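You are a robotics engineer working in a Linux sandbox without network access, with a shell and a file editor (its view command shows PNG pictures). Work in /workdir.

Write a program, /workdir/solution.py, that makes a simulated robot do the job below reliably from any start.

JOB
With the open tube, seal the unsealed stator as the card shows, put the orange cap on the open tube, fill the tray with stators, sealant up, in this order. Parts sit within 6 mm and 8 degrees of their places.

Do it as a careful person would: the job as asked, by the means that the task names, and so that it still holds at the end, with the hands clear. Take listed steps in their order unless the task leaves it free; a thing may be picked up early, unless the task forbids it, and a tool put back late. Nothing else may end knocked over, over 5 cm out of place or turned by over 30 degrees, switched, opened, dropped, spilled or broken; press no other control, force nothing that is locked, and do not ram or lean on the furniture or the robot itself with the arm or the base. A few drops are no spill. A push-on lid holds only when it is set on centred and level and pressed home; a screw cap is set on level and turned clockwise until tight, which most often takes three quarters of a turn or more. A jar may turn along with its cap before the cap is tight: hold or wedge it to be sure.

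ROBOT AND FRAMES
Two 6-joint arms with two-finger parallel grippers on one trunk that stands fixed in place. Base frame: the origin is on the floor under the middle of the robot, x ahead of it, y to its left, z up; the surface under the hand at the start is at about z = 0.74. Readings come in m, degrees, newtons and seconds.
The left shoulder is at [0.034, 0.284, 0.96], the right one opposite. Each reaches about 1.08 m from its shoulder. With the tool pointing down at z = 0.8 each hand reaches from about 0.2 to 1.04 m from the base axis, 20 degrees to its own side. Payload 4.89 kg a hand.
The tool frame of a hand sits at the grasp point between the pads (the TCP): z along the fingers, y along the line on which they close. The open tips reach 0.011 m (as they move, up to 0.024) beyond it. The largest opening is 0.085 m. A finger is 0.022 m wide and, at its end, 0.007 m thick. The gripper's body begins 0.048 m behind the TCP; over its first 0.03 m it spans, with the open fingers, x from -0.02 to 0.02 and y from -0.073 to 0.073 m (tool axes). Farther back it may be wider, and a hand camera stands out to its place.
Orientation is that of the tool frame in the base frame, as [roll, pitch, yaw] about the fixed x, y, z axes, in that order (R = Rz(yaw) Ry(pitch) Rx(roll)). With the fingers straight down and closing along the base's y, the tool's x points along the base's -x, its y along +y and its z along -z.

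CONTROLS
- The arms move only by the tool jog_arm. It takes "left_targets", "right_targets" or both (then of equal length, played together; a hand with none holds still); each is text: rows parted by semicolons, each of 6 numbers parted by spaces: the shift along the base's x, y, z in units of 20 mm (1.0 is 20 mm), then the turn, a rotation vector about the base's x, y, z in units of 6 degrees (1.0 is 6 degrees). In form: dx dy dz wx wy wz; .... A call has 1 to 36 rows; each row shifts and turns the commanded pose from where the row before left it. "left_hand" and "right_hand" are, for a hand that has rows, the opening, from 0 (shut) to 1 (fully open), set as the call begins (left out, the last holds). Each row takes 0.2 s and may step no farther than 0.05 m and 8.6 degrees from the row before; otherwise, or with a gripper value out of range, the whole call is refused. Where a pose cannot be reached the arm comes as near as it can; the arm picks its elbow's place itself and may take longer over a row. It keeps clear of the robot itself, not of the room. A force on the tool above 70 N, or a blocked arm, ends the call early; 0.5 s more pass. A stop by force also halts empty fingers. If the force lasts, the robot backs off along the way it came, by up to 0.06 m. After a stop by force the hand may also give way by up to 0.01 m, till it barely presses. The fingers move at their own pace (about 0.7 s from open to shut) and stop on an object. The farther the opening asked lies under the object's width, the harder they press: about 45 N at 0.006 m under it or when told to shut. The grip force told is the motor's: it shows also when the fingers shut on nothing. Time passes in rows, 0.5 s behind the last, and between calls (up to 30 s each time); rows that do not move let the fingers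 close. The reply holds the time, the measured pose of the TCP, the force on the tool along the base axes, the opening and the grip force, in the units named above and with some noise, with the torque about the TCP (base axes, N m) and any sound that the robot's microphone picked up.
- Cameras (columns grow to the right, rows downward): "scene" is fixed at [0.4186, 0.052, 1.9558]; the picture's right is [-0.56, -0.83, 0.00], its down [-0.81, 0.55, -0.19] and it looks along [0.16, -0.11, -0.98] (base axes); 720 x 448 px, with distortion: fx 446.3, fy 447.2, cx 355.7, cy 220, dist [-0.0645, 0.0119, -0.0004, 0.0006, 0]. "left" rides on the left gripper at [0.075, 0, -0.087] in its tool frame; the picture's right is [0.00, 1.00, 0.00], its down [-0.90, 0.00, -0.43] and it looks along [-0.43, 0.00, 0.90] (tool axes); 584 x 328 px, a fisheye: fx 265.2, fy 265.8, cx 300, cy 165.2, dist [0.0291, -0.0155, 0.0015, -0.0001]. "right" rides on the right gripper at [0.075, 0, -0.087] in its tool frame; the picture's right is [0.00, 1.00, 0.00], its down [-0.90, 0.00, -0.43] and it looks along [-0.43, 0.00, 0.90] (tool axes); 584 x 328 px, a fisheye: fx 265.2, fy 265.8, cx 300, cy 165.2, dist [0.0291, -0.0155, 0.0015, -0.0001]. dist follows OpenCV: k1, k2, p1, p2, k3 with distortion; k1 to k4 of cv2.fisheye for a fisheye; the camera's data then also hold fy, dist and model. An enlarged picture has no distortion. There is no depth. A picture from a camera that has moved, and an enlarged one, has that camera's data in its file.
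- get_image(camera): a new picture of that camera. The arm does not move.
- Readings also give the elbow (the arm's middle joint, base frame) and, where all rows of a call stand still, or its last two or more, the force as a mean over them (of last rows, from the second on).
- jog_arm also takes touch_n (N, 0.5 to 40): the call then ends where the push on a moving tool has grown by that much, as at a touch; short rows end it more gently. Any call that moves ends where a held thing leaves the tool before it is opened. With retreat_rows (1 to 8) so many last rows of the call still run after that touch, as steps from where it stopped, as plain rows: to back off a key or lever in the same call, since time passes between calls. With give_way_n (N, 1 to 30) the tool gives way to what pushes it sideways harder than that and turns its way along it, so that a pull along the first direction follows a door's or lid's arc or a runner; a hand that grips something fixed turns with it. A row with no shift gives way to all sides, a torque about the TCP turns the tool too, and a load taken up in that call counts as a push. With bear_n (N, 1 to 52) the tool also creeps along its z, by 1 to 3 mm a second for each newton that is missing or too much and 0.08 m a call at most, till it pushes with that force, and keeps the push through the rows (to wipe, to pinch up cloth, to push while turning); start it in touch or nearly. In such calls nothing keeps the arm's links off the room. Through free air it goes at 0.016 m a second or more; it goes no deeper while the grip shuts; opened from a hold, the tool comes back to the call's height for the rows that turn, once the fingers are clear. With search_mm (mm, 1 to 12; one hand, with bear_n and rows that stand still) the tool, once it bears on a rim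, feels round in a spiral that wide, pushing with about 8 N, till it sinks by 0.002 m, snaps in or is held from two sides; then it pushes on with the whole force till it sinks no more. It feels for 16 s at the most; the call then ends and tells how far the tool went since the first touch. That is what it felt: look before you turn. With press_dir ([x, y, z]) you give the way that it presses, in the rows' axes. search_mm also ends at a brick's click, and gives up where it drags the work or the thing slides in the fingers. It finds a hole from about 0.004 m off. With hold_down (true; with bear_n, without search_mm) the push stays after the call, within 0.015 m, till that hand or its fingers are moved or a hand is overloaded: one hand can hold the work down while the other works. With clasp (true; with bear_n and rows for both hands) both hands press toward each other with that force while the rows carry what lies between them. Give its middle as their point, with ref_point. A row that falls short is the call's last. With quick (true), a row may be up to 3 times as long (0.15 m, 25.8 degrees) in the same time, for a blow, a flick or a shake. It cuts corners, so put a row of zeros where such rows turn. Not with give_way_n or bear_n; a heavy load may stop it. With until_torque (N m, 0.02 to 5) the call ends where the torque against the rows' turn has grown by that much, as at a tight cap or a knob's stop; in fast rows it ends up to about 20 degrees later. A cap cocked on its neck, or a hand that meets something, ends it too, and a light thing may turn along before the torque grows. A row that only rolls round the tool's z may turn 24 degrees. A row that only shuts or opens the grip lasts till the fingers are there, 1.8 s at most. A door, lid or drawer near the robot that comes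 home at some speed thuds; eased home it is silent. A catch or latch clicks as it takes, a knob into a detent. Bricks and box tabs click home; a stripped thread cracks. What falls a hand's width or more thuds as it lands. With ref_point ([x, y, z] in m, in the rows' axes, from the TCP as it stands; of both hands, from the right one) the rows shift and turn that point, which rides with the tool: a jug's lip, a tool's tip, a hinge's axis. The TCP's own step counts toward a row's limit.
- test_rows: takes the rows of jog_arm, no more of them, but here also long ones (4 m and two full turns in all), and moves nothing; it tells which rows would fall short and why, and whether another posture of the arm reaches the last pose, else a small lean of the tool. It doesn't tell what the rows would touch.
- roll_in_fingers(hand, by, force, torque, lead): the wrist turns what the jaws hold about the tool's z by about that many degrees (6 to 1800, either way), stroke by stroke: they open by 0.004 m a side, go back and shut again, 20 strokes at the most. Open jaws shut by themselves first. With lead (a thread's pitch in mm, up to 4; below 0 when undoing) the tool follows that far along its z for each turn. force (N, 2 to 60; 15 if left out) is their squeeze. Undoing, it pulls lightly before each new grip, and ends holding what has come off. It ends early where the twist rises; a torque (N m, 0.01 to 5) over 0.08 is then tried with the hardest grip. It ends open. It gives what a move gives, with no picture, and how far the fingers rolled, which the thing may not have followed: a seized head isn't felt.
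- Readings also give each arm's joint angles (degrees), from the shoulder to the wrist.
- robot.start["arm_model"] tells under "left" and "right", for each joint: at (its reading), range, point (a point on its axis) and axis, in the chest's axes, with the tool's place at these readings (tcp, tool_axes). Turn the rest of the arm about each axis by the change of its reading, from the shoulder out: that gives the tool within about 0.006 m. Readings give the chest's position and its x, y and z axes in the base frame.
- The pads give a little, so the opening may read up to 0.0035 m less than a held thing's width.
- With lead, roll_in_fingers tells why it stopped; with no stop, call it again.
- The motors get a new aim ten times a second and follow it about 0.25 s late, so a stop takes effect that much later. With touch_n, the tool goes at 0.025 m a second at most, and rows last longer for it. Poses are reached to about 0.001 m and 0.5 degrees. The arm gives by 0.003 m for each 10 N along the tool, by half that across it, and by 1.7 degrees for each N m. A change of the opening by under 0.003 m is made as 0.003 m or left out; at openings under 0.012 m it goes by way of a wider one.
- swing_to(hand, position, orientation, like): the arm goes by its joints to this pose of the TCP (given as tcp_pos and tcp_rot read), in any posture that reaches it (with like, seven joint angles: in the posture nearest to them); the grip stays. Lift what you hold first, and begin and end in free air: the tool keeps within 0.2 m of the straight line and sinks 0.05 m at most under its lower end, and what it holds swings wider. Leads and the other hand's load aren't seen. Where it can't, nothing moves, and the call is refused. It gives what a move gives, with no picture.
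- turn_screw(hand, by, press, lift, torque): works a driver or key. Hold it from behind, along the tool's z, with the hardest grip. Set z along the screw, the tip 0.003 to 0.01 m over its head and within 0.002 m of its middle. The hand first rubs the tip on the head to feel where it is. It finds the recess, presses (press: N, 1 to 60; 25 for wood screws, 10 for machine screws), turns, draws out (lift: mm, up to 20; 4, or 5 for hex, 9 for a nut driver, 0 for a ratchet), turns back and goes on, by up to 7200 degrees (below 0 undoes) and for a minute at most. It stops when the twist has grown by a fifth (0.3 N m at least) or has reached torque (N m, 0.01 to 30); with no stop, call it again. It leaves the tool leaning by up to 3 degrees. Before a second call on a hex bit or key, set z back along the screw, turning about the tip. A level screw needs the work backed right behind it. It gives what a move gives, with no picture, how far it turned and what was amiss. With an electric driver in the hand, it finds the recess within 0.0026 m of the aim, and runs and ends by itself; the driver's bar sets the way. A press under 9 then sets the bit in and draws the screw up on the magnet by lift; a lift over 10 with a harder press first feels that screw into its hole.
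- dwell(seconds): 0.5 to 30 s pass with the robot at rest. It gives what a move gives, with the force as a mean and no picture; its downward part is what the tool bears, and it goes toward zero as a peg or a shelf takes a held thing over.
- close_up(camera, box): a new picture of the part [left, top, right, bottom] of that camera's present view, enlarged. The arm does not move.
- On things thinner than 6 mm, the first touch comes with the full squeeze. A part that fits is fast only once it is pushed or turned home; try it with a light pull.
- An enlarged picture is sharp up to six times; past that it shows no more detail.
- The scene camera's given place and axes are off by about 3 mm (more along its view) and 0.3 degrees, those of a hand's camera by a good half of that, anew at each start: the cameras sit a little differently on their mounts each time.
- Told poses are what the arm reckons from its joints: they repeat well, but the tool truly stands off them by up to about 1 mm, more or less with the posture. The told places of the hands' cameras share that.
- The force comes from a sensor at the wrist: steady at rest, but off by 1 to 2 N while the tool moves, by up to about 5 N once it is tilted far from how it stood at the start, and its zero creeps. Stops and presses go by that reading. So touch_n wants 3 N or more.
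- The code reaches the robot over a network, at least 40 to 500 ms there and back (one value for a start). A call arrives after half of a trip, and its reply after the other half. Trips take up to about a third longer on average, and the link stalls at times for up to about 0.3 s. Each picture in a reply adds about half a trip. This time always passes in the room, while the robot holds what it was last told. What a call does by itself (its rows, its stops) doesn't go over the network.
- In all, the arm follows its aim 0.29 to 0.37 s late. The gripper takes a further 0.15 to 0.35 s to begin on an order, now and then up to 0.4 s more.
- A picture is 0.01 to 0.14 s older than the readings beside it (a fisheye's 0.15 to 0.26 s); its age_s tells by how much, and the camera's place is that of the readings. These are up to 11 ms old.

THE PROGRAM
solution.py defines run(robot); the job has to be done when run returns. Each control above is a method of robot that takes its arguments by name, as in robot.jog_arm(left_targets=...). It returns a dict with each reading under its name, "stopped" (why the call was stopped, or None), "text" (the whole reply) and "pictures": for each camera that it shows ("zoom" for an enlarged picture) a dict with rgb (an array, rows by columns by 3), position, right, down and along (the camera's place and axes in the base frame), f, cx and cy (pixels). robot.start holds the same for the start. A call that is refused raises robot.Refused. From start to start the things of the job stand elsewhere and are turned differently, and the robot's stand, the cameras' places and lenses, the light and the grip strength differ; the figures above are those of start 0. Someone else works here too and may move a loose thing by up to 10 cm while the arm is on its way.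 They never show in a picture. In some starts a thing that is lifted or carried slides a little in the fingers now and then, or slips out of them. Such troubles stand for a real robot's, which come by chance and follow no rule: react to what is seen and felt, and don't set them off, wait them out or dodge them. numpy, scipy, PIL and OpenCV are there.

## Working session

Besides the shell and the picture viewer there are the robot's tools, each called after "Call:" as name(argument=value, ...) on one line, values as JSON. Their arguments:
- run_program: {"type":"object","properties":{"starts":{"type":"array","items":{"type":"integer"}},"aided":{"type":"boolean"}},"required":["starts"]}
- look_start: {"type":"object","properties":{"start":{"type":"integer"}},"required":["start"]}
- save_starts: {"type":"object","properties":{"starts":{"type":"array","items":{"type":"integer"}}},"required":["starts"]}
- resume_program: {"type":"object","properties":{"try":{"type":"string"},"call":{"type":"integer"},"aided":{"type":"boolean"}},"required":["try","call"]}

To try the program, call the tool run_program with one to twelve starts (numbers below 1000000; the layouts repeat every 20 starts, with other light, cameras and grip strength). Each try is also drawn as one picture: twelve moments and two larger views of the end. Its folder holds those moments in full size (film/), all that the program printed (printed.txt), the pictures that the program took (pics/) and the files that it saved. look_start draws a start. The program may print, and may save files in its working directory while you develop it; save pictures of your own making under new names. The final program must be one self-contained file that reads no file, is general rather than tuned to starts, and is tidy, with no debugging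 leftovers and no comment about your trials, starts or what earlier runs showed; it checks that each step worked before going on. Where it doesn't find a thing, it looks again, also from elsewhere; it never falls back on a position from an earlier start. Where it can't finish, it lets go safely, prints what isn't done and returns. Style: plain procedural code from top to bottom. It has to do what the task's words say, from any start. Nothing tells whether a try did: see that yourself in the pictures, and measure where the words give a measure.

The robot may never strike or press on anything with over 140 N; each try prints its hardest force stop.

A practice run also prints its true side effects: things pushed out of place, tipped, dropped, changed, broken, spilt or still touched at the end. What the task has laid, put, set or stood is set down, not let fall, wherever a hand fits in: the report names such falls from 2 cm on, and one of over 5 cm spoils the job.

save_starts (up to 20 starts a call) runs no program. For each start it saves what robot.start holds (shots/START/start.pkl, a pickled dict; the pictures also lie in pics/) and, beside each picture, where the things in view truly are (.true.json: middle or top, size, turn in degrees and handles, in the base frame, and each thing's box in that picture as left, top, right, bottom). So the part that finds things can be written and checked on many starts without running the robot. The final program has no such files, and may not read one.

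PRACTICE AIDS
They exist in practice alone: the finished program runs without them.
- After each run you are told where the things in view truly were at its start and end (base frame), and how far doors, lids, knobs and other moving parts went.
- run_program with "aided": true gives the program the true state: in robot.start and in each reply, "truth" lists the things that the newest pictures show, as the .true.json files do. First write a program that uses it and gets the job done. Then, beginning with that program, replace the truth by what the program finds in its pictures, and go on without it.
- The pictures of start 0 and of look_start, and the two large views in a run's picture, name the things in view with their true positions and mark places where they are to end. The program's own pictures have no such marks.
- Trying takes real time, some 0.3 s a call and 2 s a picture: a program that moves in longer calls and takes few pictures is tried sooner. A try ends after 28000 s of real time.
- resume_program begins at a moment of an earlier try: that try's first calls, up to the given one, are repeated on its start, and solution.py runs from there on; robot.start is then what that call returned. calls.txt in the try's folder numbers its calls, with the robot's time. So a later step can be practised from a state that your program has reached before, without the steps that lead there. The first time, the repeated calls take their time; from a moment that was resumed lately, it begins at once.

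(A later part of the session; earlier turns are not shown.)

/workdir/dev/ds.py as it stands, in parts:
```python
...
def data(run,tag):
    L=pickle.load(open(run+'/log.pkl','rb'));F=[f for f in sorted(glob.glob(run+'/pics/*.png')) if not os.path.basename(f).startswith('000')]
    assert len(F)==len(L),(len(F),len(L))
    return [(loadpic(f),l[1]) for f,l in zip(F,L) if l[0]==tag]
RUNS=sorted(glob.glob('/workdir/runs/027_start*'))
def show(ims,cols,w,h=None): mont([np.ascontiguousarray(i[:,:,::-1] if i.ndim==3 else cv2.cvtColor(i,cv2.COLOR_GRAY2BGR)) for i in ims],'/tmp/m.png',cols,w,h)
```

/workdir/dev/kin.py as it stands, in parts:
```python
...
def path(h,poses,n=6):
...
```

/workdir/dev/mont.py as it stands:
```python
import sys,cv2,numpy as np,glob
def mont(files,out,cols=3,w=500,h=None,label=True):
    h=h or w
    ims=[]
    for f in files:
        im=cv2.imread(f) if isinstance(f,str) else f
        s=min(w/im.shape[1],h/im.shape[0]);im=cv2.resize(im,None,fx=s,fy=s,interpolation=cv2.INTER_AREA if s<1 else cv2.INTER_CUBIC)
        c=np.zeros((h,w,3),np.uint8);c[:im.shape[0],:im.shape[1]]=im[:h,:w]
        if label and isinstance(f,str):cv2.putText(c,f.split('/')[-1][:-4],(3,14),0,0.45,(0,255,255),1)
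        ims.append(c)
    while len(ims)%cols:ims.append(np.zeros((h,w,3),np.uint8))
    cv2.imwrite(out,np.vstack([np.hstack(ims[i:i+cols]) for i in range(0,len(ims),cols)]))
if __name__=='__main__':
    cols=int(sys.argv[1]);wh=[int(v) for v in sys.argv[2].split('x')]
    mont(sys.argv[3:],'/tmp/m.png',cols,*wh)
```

```bash
cd /workdir; ls; ls dev dev/parts; ls runs | tail -20; cat dev/parts/p1.py
```

```text
dev
pics
runs
shots
solution.py
start0
dev:
an.py
crop.py
ds.py
e1.py
e10.py
e11.py
e12.py
e2.py
e3.py
e4.py
e5.py
e6.py
e7.py
e7h.py
e8.py
e9.py
g0.py
g1.py
g2.py
kin.py
lib0.py
mont.py
parts

dev/parts:
p1.py
020_start1
021_start1
022_start0
022_start2
022_start3
023_start1
024_start1
025_start1
026_start0
027_start23
027_start24
027_start27
027_start28
027_start37
027_start38
027_start45
027_start46
028_start31
028_start34
028_start36
from types import SimpleNamespace

import cv2
import numpy as np
from scipy.optimize import least_squares, linear_sum_assignment, minimize
from scipy.spatial.transform import Rotation

HANDS = ("left", "right")
UP = np.array([0.0, 0.0, 1.0])
OPEN = 0.085
STILL = "0 0 0 0 0 0"

world = SimpleNamespace()


def attitude(yaw, tilt=0.0):
    """Tool axes: fingers down, turned by yaw, leaning away from the hand's camera by tilt."""
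    return Rotation.from_euler("ZY", [yaw, 180 - tilt], degrees=True).as_matrix()


def heading(angle):
    return np.array([np.cos(np.radians(angle)), np.sin(np.radians(angle)), 0.0])


def bearing(vector):
    return np.degrees(np.arctan2(vector[1], vector[0]))


def wrap(angle, around=0.0, period=360.0):
    return around + (angle - around + period / 2) % period - period / 2


def reading(hand, name):
    return np.array(world.readings[f"{hand}_{name}"], float)


def tool(hand):
    axes = Rotation.from_euler("xyz", reading(hand, "tcp_rot"), degrees=True).as_matrix()
    return reading(hand, "tcp_pos"), axes


def stance(hand):
    """Yaw and tilt of the tool; the yaw counts whole turns of the wrist."""
    axes, joints = tool(hand)[1], reading(hand, "joint angles")
    twist = joints[6] - joints[0] if hand == "left" else joints[0] - joints[6]
    yaw = wrap(bearing(axes[:, 1]) - 90, twist)
    return yaw, np.degrees(np.arctan2(axes[:, 2] @ heading(yaw), -axes[2, 2]))


def jog(hand, rows, opening=None, **guards):
    """Play the rows; tell whether they ran to their end."""
    if opening is not None:
        guards[f"{hand}_hand"] = float(np.clip(opening / OPEN, 0, 1))
    world.readings = world.robot.jog_arm(**{f"{hand}_targets": ";".join(rows)}, **guards)
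    return not world.readings["stopped"]


def row(shift, turn=(0.0, 0.0, 0.0)):
    return " ".join(f"{v:.5f}" for v in np.r_[np.divide(shift, 0.02), np.degrees(turn) / 6])


def move(hand, place, yaw=None, tilt=None, opening=None, step=0.04, **guards):
    """Take the TCP straight to a place, and let it settle; tell whether nothing stopped it."""
    start, axes = tool(hand)
    first = np.array(stance(hand))
    last = np.array([first[0] if yaw is None else yaw, first[1] if tilt is None else tilt])
    count = int(max(np.linalg.norm(place - start) / step, np.linalg.norm(last - first) / 7)) + 1
    rows = []
    for share in np.linspace(0, 1, count + 1)[1:]:
        following = attitude(*(first + share * (last - first)))
        rows.append(row((place - start) / count, Rotation.from_matrix(following @ axes.T).as_rotvec()))
        axes = following
    rows += [STILL] * 2
    return all(jog(hand, rows[i:i + 36], opening, **guards) for i in range(0, len(rows), 36))


def grip(hand, opening):
    jog(hand, [STILL], opening)


def pause(seconds):
    world.readings = world.robot.dwell(seconds=seconds)


def project(view, points):
    """Pixels at which a picture shows points of the base frame."""
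    x, y, z = np.moveaxis((points - view["position"]) @ view["axes"], -1, 0)
    radius = np.hypot(x, y) + 1e-12
    if view.get("model") == "fisheye":
        angle = np.arctan2(radius, z)
        scale = angle * np.polyval([*view["dist"][::-1], 1], angle ** 2) / radius
    else:
        scale = 1 / np.maximum(z, 1e-6)
    return np.stack([view["f"] * x * scale + view["cx"], view.get("fy", view["f"]) * y * scale + view["cy"]], -1)


def as_view(picture):
    return dict(picture, position=np.array(picture["position"], float),
                axes=np.column_stack([picture["right"], picture["down"], picture["along"]]))
```

```bash
cd /workdir; cat dev/g0.py; cat dev/g2.py; cat dev/ds.py
```

```text
LOG=[]
import pickle
def rec(tag,r):
    LOG.append((tag,r.get('truth'),world.readings['clock']));return r
def full(h,tag): return rec(tag,world.robot.get_image(camera=h))
def camnow(h):
    v=as_view(world.robot.start['pictures'][h]);p0,R0=world.p0[h];p,R=tool(h);D=R@R0.T
    v['position']=p+D@(v['position']-p0);v['axes']=D@v['axes'];return v
def zoom(h,P,rad,tag):
    v=camnow(h);u=project(v,P);s=v['f']*rad/np.linalg.norm(P-v['position']);H,W=v['rgb'].shape[:2]
    return rec(tag,world.robot.close_up(camera=h,box=[int(max(0,u[0]-s)),int(max(0,u[1]-s)),int(min(W,u[0]+s)),int(min(H,u[1]+s))]))
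def tr(name,r=None): return [t for t in (r or world.robot.start)['truth'] if t['name']==name]
def cam_at(h,P,yaw,tilt): return move(h,np.array(P)-attitude(yaw,tilt)@[.075,0,-.087],yaw,tilt)
def ex(tag,h):
    r=world.readings;e=[l for l in r['text'].split('\n') if not l.startswith(('left','right','chest','clock'))]
    TXT.append(f"{r['clock']} {tag} {r[h+'_tcp_pos']} F{r[h+'_wrist_force']} M{r[h+'_moment']} w{r[h+'_width']} g{r[h+'_gripper_force']} {e}")
TXT=[]
def run(robot):
    try: go(robot)
    finally:
        pickle.dump(LOG,open('log.pkl','wb'));open('log.txt','w').write('\n'.join(TXT))
def go(robot):
    world.robot=robot;world.readings=robot.start;world.p0={h:tool(h) for h in HANDS}
    T={}
    for h,y in (('left',.27),('right',-.3)):
        cam_at(h,[.62,y,1.2],0,-15)
        for t in full(h,'survey')['truth']:T[t['name'],tuple(t['centre'])]=t
    g=lambda n:[t for t in T.values() if t['name']==n]
    tray=np.array(g('batch stator tray')[0]['centre'])
    rng=np.random.default_rng(int(abs(tray[0]*1000+tray[1]*7000)))
    B={'left':np.array([.06,.42,.75]),'right':np.array([.06,-.42,.75])}
    for h in HANDS:
        sg=1 if h=='left' else -1
        S=sorted([np.array(s['centre']) for s in g('taped stator')+g('unsealed stator') if (s['centre'][1]>tray[1]+.15)==(h=='left') and s['centre'][1]>tray[1]-.4],key=lambda c:np.linalg.norm(c-B[h]))
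        c=min(S,key=lambda c:np.linalg.norm(c-[.55,sg*.2,.75]))
        for yaw,tilt,dz,dx in ((-90,0,.11,0),(0,0,.11,0),(90,0,.11,0),(0,0,.27,.075),(0,0,.2,-.13)):
            move(h,c+[0,0,dz]+heading(yaw)*dx,yaw,tilt);zoom(h,c,.045,'cal'+h)
        for k,c in enumerate(S):
            move(h,np.r_[c[:2],.87],rng.uniform(-30,30),0,opening=OPEN)
            move(h,np.r_[c[:2],.795]);move(h,np.r_[c[:2],.770],step=.005,touch_n=5);grip(h,0);ex('grip',h)
            move(h,np.r_[c[:2],.817])
            p=tray+[rng.uniform(-.2,.1),sg*rng.uniform(.0,.26),0]
            move(h,np.r_[p[:2],.817],0);grip(h,OPEN);pause(1)
            move(h,np.r_[p[:2],.89]);r=zoom(h,p,.085,'drop')
            TXT.append('DROP '+str((p-tray).round(3)[:2])+str([((t['centre']-tray).round(3).tolist(),t['tilt']) for t in r['truth'] if np.linalg.norm(t['centre']-p)<.07 and 'tray' not in t['name']]))
            move(h,np.r_[p[:2],.89],60*sg);zoom(h,p,.085,'drop2')
        cam_at(h,[tray[0]-.1,tray[1]+sg*.12,1.2],0,0);full(h,'end')
        move(h,np.array([.45,.45 if h=='left' else -.3,1.05]),0,0)
import sys;sys.path.insert(0,'/workdir/dev')
import glob,json,pickle,cv2,numpy as np,os
from mont import mont
def loadpic(f):
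    c=json.load(open(f[:-4]+'.json'));c['rgb']=cv2.imread(f)[:,:,::-1].copy();c['file']=f
    c['position']=np.array(c['position']);c['axes']=np.column_stack([c['right'],c['down'],c['along']]);return c
def data(run,tag):
    L=pickle.load(open(run+'/log.pkl','rb'));F=[f for f in sorted(glob.glob(run+'/pics/*.png')) if not os.path.basename(f).startswith('000')]
    assert len(F)==len(L),(len(F),len(L))
    return [(loadpic(f),l[1]) for f,l in zip(F,L) if l[0]==tag]
RUNS=sorted(glob.glob('/workdir/runs/027_start*'))
def show(ims,cols,w,h=None): mont([np.ascontiguousarray(i[:,:,::-1] if i.ndim==3 else cv2.cvtColor(i,cv2.COLOR_GRAY2BGR)) for i in ims],'/tmp/m.png',cols,w,h)
```

```bash
cd /workdir; for s in 31 34 36; do echo == $s; cut -c1-260 runs/028_start$s/log.txt; done; ls runs/028_start31
```

```text
== 31
29.3 grip [0.4429, 0.3793, 0.77] F[-0.1, 0.0, -0.1] M[-0.02, -0.03, 0.03] w0.0788 g32.9 []
DROP [0.079 0.204][([0.079, 0.196, 0.028], 7)]
50.0 grip [0.4759, 0.2492, 0.7704] F[-0.1, 0.2, 0.0] M[0.01, -0.02, 0.03] w0.0788 g32.4 []
DROP [0.006 0.19 ][([0.0, 0.165, -0.004], 0)]
69.6 grip [0.65, 0.3732, 0.7699] F[-1.0, -0.3, 0.6] M[0.0, -0.11, 0.01] w0.0796 g32.9 []
DROP [-0.168  0.08 ][([-0.168, 0.08, 0.031], 1)]
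90.7 grip [0.6181, 0.2174, 0.7705] F[-0.4, -0.1, 0.2] M[0.02, -0.06, 0.03] w0.0792 g31.9 []
DROP [-0.022  0.159][([0.0, 0.165, -0.004], 0), ([-0.021, 0.163, 0.025], 13)]
110.0 grip [0.779, 0.4321, 0.771] F[-0.4, 0.2, 2.4] M[-0.08, -0.07, 0.03] w0.0788 g32.4 []
DROP [0.022 0.098][([-0.014, 0.146, -0.004], 0), ([0.019, 0.099, 0.035], 8)]
130.3 grip [0.8361, 0.2359, 0.7705] F[-0.2, -0.7, 0.5] M[0.02, 0.0, 0.04] w0.0796 g33.1 []
DROP [-0.054  0.151][([-0.066, 0.096, -0.004], 0), ([-0.057, 0.186, 0.021], 90)]
174.5 grip [0.4957, -0.4268, 0.7708] F[-0.9, 0.0, 0.1] M[-0.01, -0.13, 0.02] w0.0792 g32.8 []
DROP [ 0.007 -0.152][([-0.009, -0.123, -0.004], 0)]
194.4 grip [0.4288, -0.0942, 0.7703] F[-0.2, 0.4, 0.1] M[-0.08, 0.1, 0.01] w0.0784 g32.8 []
DROP [ 0.051 -0.079][([0.055, -0.072, 0.021], 50), ([0.034, -0.14, 0.026], 168)]
214.0 grip [0.6211, -0.45, 0.7969] F[2.8, 5.5, 29.7] M[0.17, 0.19, -0.03] w0.0 g22.9 []
DROP [ 0.041 -0.089][([0.045, -0.05, 0.024], 169), ([0.06, -0.077, -0.004], 0)]
233.9 grip [0.783, -0.3996, 0.7696] F[0.2, 1.3, 0.2] M[-0.16, 0.04, -0.01] w0.0 g24.2 []
DROP [-0.154 -0.072][]
== 34
31.0 grip [0.4413, 0.4662, 0.77] F[-0.2, -0.3, 2.4] M[0.11, -0.11, -0.02] w0.0788 g32.4 []
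DROP [-0.021  0.075][([-0.001, 0.056, -0.004], 0)]
53.5 grip [0.4299, 0.2739, 0.7708] F[-0.4, -0.7, 2.4] M[-0.02, -0.01, 0.01] w0.0783 g32.4 []
DROP [0.092 0.155][([0.1, 0.155, 0.014], 29)]
74.7 grip [0.5581, 0.3552, 0.7701] F[-0.2, 0.0, 0.4] M[-0.09, -0.02, -0.01] w0.0792 g32.5 []
DROP [0.073 0.179][([0.122, 0.163, -0.004], 0), ([0.074, 0.179, 0.03], 1)]
96.1 grip [0.5899, 0.21, 0.7703] F[0.2, -0.4, 0.6] M[0.04, 0.03, 0.01] w0.0788 g32.0 []
DROP [0.094 0.074][([0.125, 0.056, -0.004], 0)]
116.7 grip [0.7001, 0.4151, 0.7703] F[-0.4, -0.4, 0.6] M[0.01, 0.02, 0.02] w0.0792 g32.3 []
DROP [-0.026  0.156][([0.014, 0.165, 0.023], 90)]
137.8 grip [0.6868, 0.2056, 0.7701] F[0.1, -0.2, 0.0] M[0.05, 0.04, 0.01] w0.0796 g32.7 []
DROP [0.099 0.131][([0.099, 0.131, 0.032], 21)]
183.0 grip [0.3892, -0.4151, 0.7698] F[-1.1, -0.5, 1.0] M[0.17, -0.08, 0.03] w0.0788 g33.0 []
DROP [-0.052 -0.259][([-0.052, -0.261, 0.025], 15), ([-0.073, -0.302, -0.005], 0)]
204.2 grip [0.3851, -0.1199, 0.7705] F[-0.4, -0.9, 0.8] M[0.14, -0.08, -0.01] w0.0788 g32.7 []
DROP [-0.082 -0.084][([-0.104, -0.075, 0.013], 28)]
224.1 grip [0.5873, -0.3824, 0.7983] F[0.1, 0.3, 1.5] M[0.09, 0.0, 0.01] w0.0 g26.9 []
DROP [ 0.04 -0.18][]
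244.1 grip [0.7851, -0.3982, 0.7702] F[-0.2, -0.6, 0.7] M[0.07, -0.01, 0.01] w0.0796 g32.9 []
DROP [-0.083 -0.034][([-0.096, -0.067, -0.004], 0), ([-0.086, -0.036, 0.027], 15)]
== 36
29.4 grip [0.4081, 0.3456, 0.7703] F[-0.6, 0.3, 0.2] M[-0.05, -0.08, -0.03] w0.0792 g31.1 []
DROP [-0.003  0.02 ][([0.003, 0.038, 0.015], 33)]
51.2 grip [0.4038, 0.1775, 0.7694] F[0.0, -0.3, 0.6] M[0.0, -0.07, 0.01] w0.0784 g30.4 []
DROP [-0.193  0.215][([-0.208, 0.227, 0.012], 30)]
70.8 grip [0.567, 0.3381, 0.7695] F[0.3, -0.6, 0.6] M[0.08, 0.01, 0.0] w0.0788 g30.8 []
DROP [-0.04   0.214][([-0.041, 0.229, 0.02], 53)]
91.4 grip [0.6079, 0.1879, 0.7709] F[-0.7, 0.9, 4.3] M[-0.01, 0.06, -0.04] w0.0788 g31.0 []
DROP [-0.113  0.067][([-0.095, 0.097, 0.003], 13), ([-0.078, 0.033, 0.021], 57)]
111.9 grip [0.6766, 0.3702, 0.77] F[0.1, 0.2, 0.3] M[-0.05, 0.09, 0.01] w0.0796 g30.7 []
DROP [-0.018  0.144][([-0.015, 0.158, -0.005], 0)]
132.1 grip [0.8107, 0.1953, 0.7707] F[-0.3, -0.3, 0.3] M[0.01, -0.01, 0.01] w0.0788 g30.7 []
DROP [-0.185  0.124][([-0.244, 0.133, -0.008], 84), ([-0.171, 0.117, -0.005], 0)]
177.2 grip [0.4536, -0.4377, 0.77] F[-0.2, -0.1, 2.0] M[0.14, 0.17, 0.01] w0.0792 g30.3 []
DROP [ 0.013 -0.04 ][([-0.019, -0.02, -0.004], 180)]
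197.3 grip [0.3926, -0.1707, 0.77] F[-0.2, 0.1, -0.3] M[-0.02, -0.1, 0.03] w0.0784 g30.7 []
DROP [-0.072 -0.197][([-0.071, -0.198, 0.027], 8)]
217.8 grip [0.5857, -0.4559, 0.7721] F[0.1, 1.5, 4.9] M[0.22, -0.02, -0.1] w0.0283 g30.8 []
DROP [-0.118 -0.223][]
237.2 grip [0.728, -0.4858, 0.7966] F[-4.3, -2.4, 28.1] M[0.14, 0.08, 0.03] w0.0 g21.0 []
DROP [-0.183 -0.247][]
calls.txt
film
film.png
log.pkl
log.txt
pics
printed.txt
solution.py
```

View /workdir/runs/028_start31/film.png

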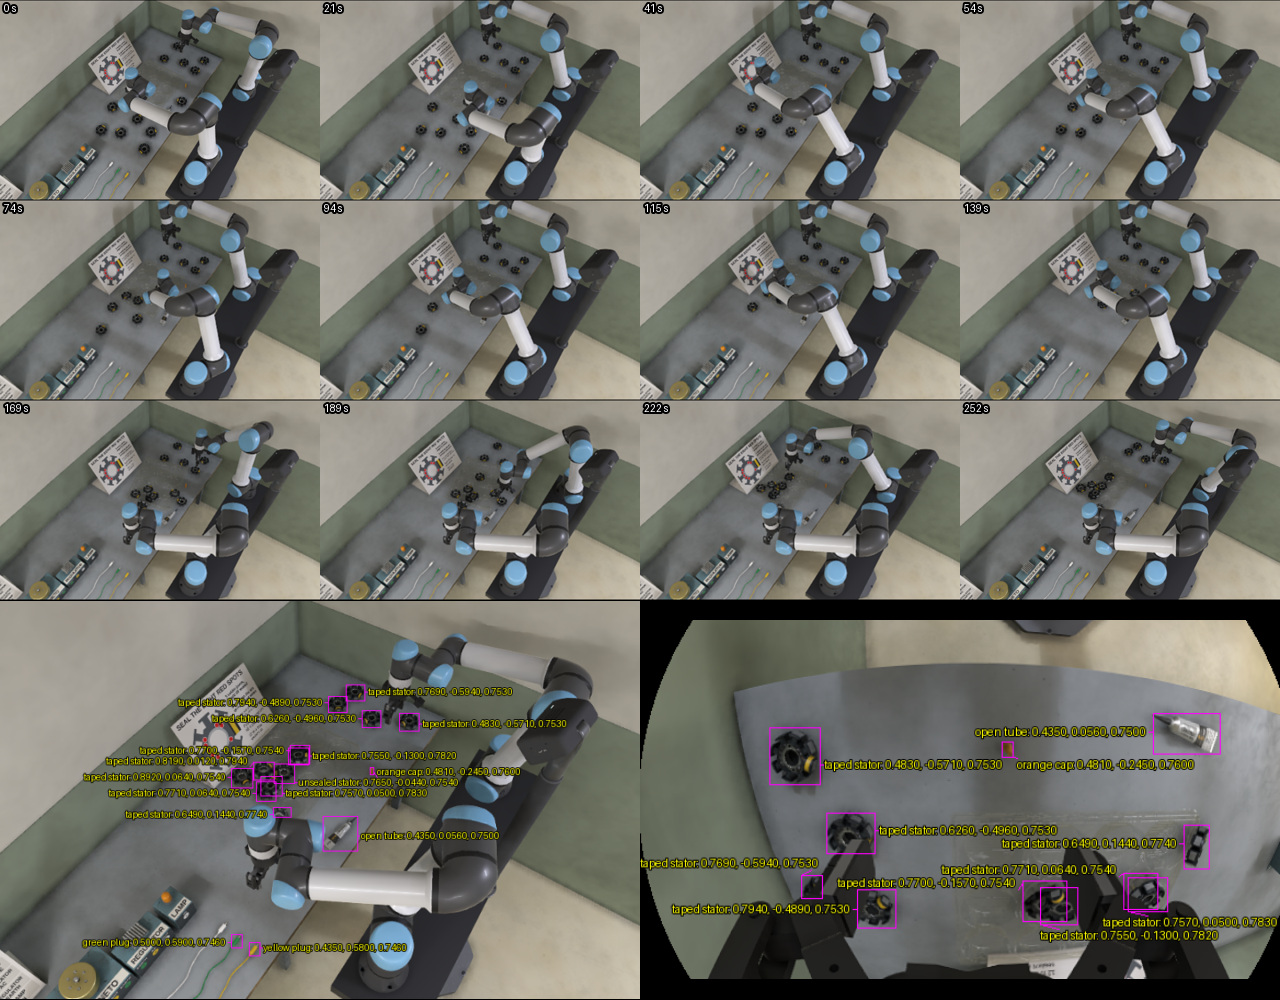

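```bash
cd /workdir; cat dev/g1.py; cat dev/mont.py; grep -h -i "left the tool" runs/027_start*/log.txt | cut -c1-200; python3 -c "
import sys;sys.path.insert(0,'dev')
from ds import *
D=data(RUNS[0],'survey')
show([d[0]['rgb'] for d in D],2,760)
"
```

```text
LOG=[]
import pickle
def rec(tag,r):
    LOG.append((tag,r.get('truth'),world.readings['clock']));return r
def full(h,tag): return rec(tag,world.robot.get_image(camera=h))
def camnow(h):
    v=as_view(world.robot.start['pictures'][h]);p0,R0=world.p0[h];p,R=tool(h);D=R@R0.T
    v['position']=p+D@(v['position']-p0);v['axes']=D@v['axes'];return v
def zoom(h,P,rad,tag):
    v=camnow(h);u=project(v,P);s=v['f']*rad/np.linalg.norm(P-v['position']);H,W=v['rgb'].shape[:2]
    return rec(tag,world.robot.close_up(camera=h,box=[int(max(0,u[0]-s)),int(max(0,u[1]-s)),int(min(W,u[0]+s)),int(min(H,u[1]+s))]))
def tr(name,r=None): return [t for t in (r or world.robot.start)['truth'] if t['name']==name]
def cam_at(h,P,yaw,tilt): return move(h,np.array(P)-attitude(yaw,tilt)@[.075,0,-.087],yaw,tilt)
def ex(tag,h):
    r=world.readings;e=[l for l in r['text'].split('\n') if not l.startswith(('left','right','chest','clock'))]
    TXT.append(f"{r['clock']} {tag} {r[h+'_tcp_pos']} F{r[h+'_wrist_force']} M{r[h+'_moment']} w{r[h+'_width']} g{r[h+'_gripper_force']} {e}")
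TXT=[]
def run(robot):
    try: go(robot)
    finally:
        pickle.dump(LOG,open('log.pkl','wb'));open('log.txt','w').write('\n'.join(TXT))
def go(robot):
    world.robot=robot;world.readings=robot.start;world.p0={h:tool(h) for h in HANDS}
    T={}
    def add(r):
        for t in r['truth']:T[t['name'],tuple(t['centre'])]=t
    for x in (.74,.48):
        for h,y in (('left',.27),('right',-.37)):
            cam_at(h,[x,y,1.16],0,-25);ex('survey',h);add(full(h,'survey'))
    g=lambda n:[t for t in T.values() if t['name']==n]
    tray=np.array(g('batch stator tray')[0]['centre'])
    move('left',np.array([.45,.45,1.0]),0,0)
    cam_at('right',[tray[0]-.1,tray[1],1.14],0,-10);ex('trayview','right');full('right','tray');zoom('right',tray,.27,'trayz')
    s=np.array(g('unsealed stator')[0]['centre'])
    move('right',s+[0,0,.11],0,0);zoom('right',s,.06,'unsealed')
    c=np.array(g('orange cap')[0]['centre'])
    cam_at('right',c+[0,0,.2],0,-10);zoom('right',c,.04,'cap')
    move('right',np.array([.45,-.5,1.0]),0,0)
    t=g('open tube')[0];c=np.array(t['centre'])
    move('left',c+[0,0,.15],t['yaw']+180,0);full('left','tubefull');zoom('left',c+heading(t['yaw'])*.02,.075,'tube')
    move('left',np.array([.45,.45,1.0]),0,0)
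    S=g('taped stator')+g('unsealed stator')
    P=[tray+[a,b,0] for a in(-.12,0,.12) for b in(-.165,-.055,.055,.165)]
    B={'left':np.array([.06,.42,.75]),'right':np.array([.06,-.42,.75])}
    hs=['left' if s['centre'][1]>tray[1]+.15 else 'right' for s in S]
    i,j=linear_sum_assignment(np.array([[np.linalg.norm(p-B[h])**8 for p in P] for h in hs]))
    for h in HANDS:
        for a,b in zip(i,j):
            if hs[a]!=h: continue
            c=np.array(S[a]['centre']);p=P[b];out=bearing(c-B[h])
            tilt=10 if max(np.linalg.norm(c-B[h]),np.linalg.norm(p-B[h]))>.87 else 0
            move(h,np.r_[c[:2],.87],out,tilt,opening=OPEN);ex('hover',h)
            r=zoom(h,c,.06,'stator')
            q=min([t for t in r['truth'] if 'stator' in t['name'] and 'tray' not in t['name']],key=lambda t:np.linalg.norm(t['centre']-c),default=None)
            if q is None or np.linalg.norm(q['centre']-c)>.005: TXT.append(f'MOVED {c} {q}')
            if q is None or np.linalg.norm(q['centre']-c)>.105: continue
            c=np.array(q['centre']);yaw=wrap(q['yaw'],out,45)
            move(h,np.r_[c[:2],.795],yaw,tilt);move(h,np.r_[c[:2],.768],step=.005,touch_n=5);ex('at',h)
            grip(h,0);ex('grip',h)
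            move(h,np.r_[c[:2],.815]);ex('lift',h)
            move(h,np.r_[p[:2],.815],0,tilt);ex('carry',h)
            if a%2 or reading(h,'width')<.07:
                r=zoom(h,np.r_[p[:2],.80],.06,'held');TXT.append(str([(t['centre'],t['tilt']) for t in r['truth'] if np.linalg.norm(t['centre']-p)<.06 and 'tray' not in t['name']]))
            move(h,np.r_[p[:2],.769],step=.005,touch_n=4);ex('down',h)
            grip(h,OPEN);move(h,np.r_[p[:2],.87]);ex('up',h)
            if a%4==0:zoom(h,p,.06,'placed')
        move(h,np.array([.45,.5 if h=='left' else -.5,1.0]),0,0)
    cam_at('right',[tray[0]-.1,tray[1],1.14],0,-10);full('right','end')
import sys,cv2,numpy as np,glob
def mont(files,out,cols=3,w=500,h=None,label=True):
    h=h or w
    ims=[]
    for f in files:
        im=cv2.imread(f) if isinstance(f,str) else f
        s=min(w/im.shape[1],h/im.shape[0]);im=cv2.resize(im,None,fx=s,fy=s,interpolation=cv2.INTER_AREA if s<1 else cv2.INTER_CUBIC)
        c=np.zeros((h,w,3),np.uint8);c[:im.shape[0],:im.shape[1]]=im[:h,:w]
        if label and isinstance(f,str):cv2.putText(c,f.split('/')[-1][:-4],(3,14),0,0.45,(0,255,255),1)
        ims.append(c)
    while len(ims)%cols:ims.append(np.zeros((h,w,3),np.uint8))
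    cv2.imwrite(out,np.vstack([np.hstack(ims[i:i+cols]) for i in range(0,len(ims),cols)]))
if __name__=='__main__':
    cols=int(sys.argv[1]);wh=[int(v) for v in sys.argv[2].split('x')]
    mont(sys.argv[3:],'/tmp/m.png',cols,*wh)
213.3 lift [0.4948, -0.5988, 0.815] F[0.4, -0.1, -0.3] M[0.03, 0.08, 0.01] w0.0692 g0.7 ['the right forearm leant on something, up to 4 N', 'hardest press of base, trunk or arm so far: 33 N', 'stops s
182.9 lift [0.5357, -0.4471, 0.8145] F[-0.2, -0.2, -0.2] M[0.01, -0.03, -0.01] w0.0692 g0.1 ['stopped in row 4 (right hand): the held thing left the tool; the commanded pose is now the measured one']
75.0 carry [0.6396, 0.0751, 0.8156] F[1.1, 0.1, 0.1] M[0.0, 0.15, 0.01] w0.0692 g0.0 ['hardest press of base, trunk or arm so far: 230 N', 'stops so far: 1', 'stopped in row 9 (left hand): the held th
296.3 carry [0.6807, -0.0787, 0.815] F[-0.1, -0.1, -0.9] M[0.01, 0.01, -0.03] w0.0384 g1.8 ['hardest press of base, trunk or arm so far: 230 N', 'stops so far: 5', 'stopped in row 6 (right hand): the 
219.2 carry [0.5979, -0.5181, 0.8147] F[0.0, -0.4, -0.2] M[0.06, 0.0, 0.01] w0.0141 g1.9 ['stopped in row 5 (right hand): the held thing left the tool; the commanded pose is now the measured one']
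```

View /tmp/m.png

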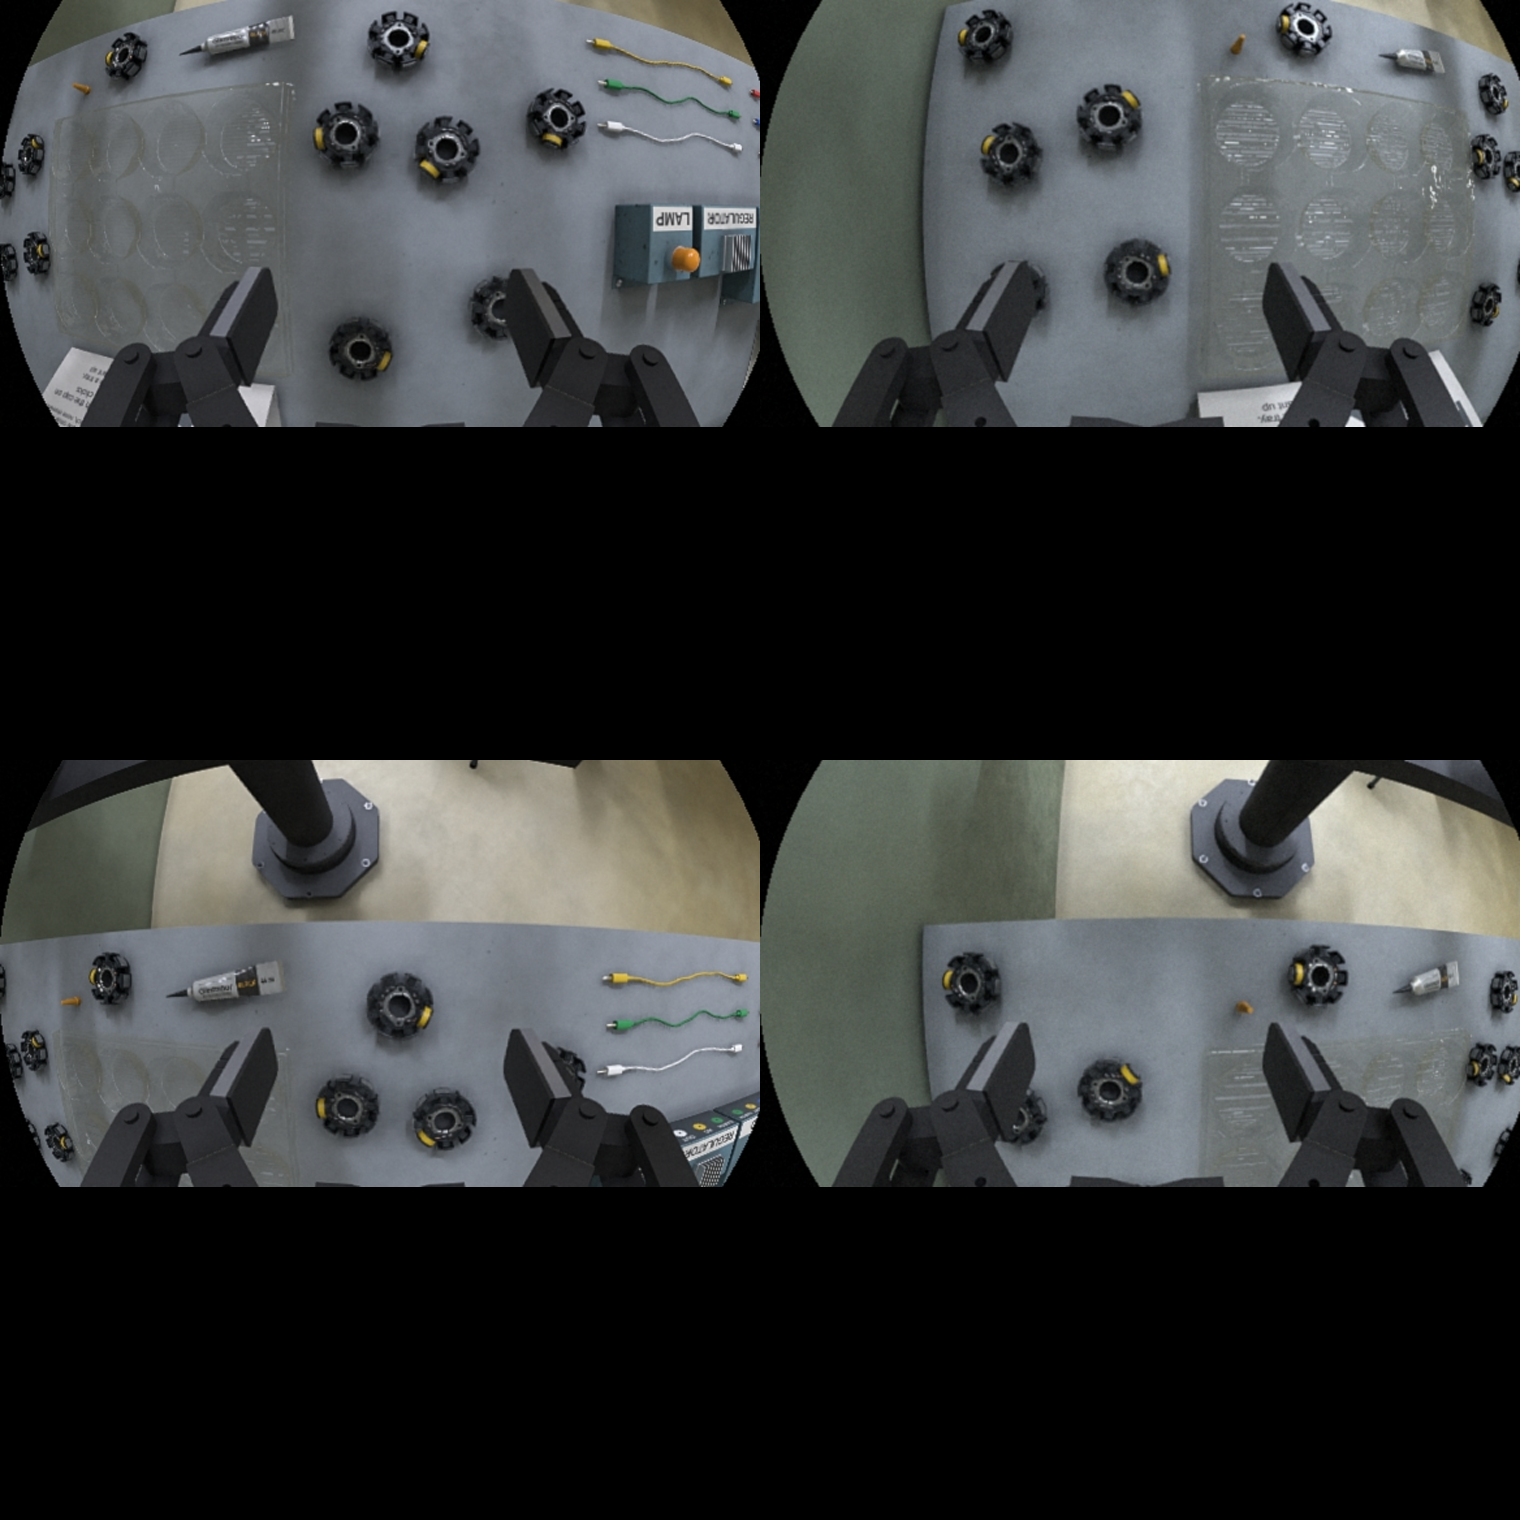

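```bash
cd /workdir; python3 -c "
import sys;sys.path.insert(0,'dev')
from ds import *
ims=[data(r,'unsealed')[0][0]['rgb'] for r in RUNS[:4]]+[data(r,'stator')[1][0]['rgb'] for r in RUNS[4:6]]+[data(RUNS[6],'held')[0][0]['rgb'],data(RUNS[7],'placed')[0][0]['rgb']]
show(ims,4,400,400)
"
```

```text
(no output)
```

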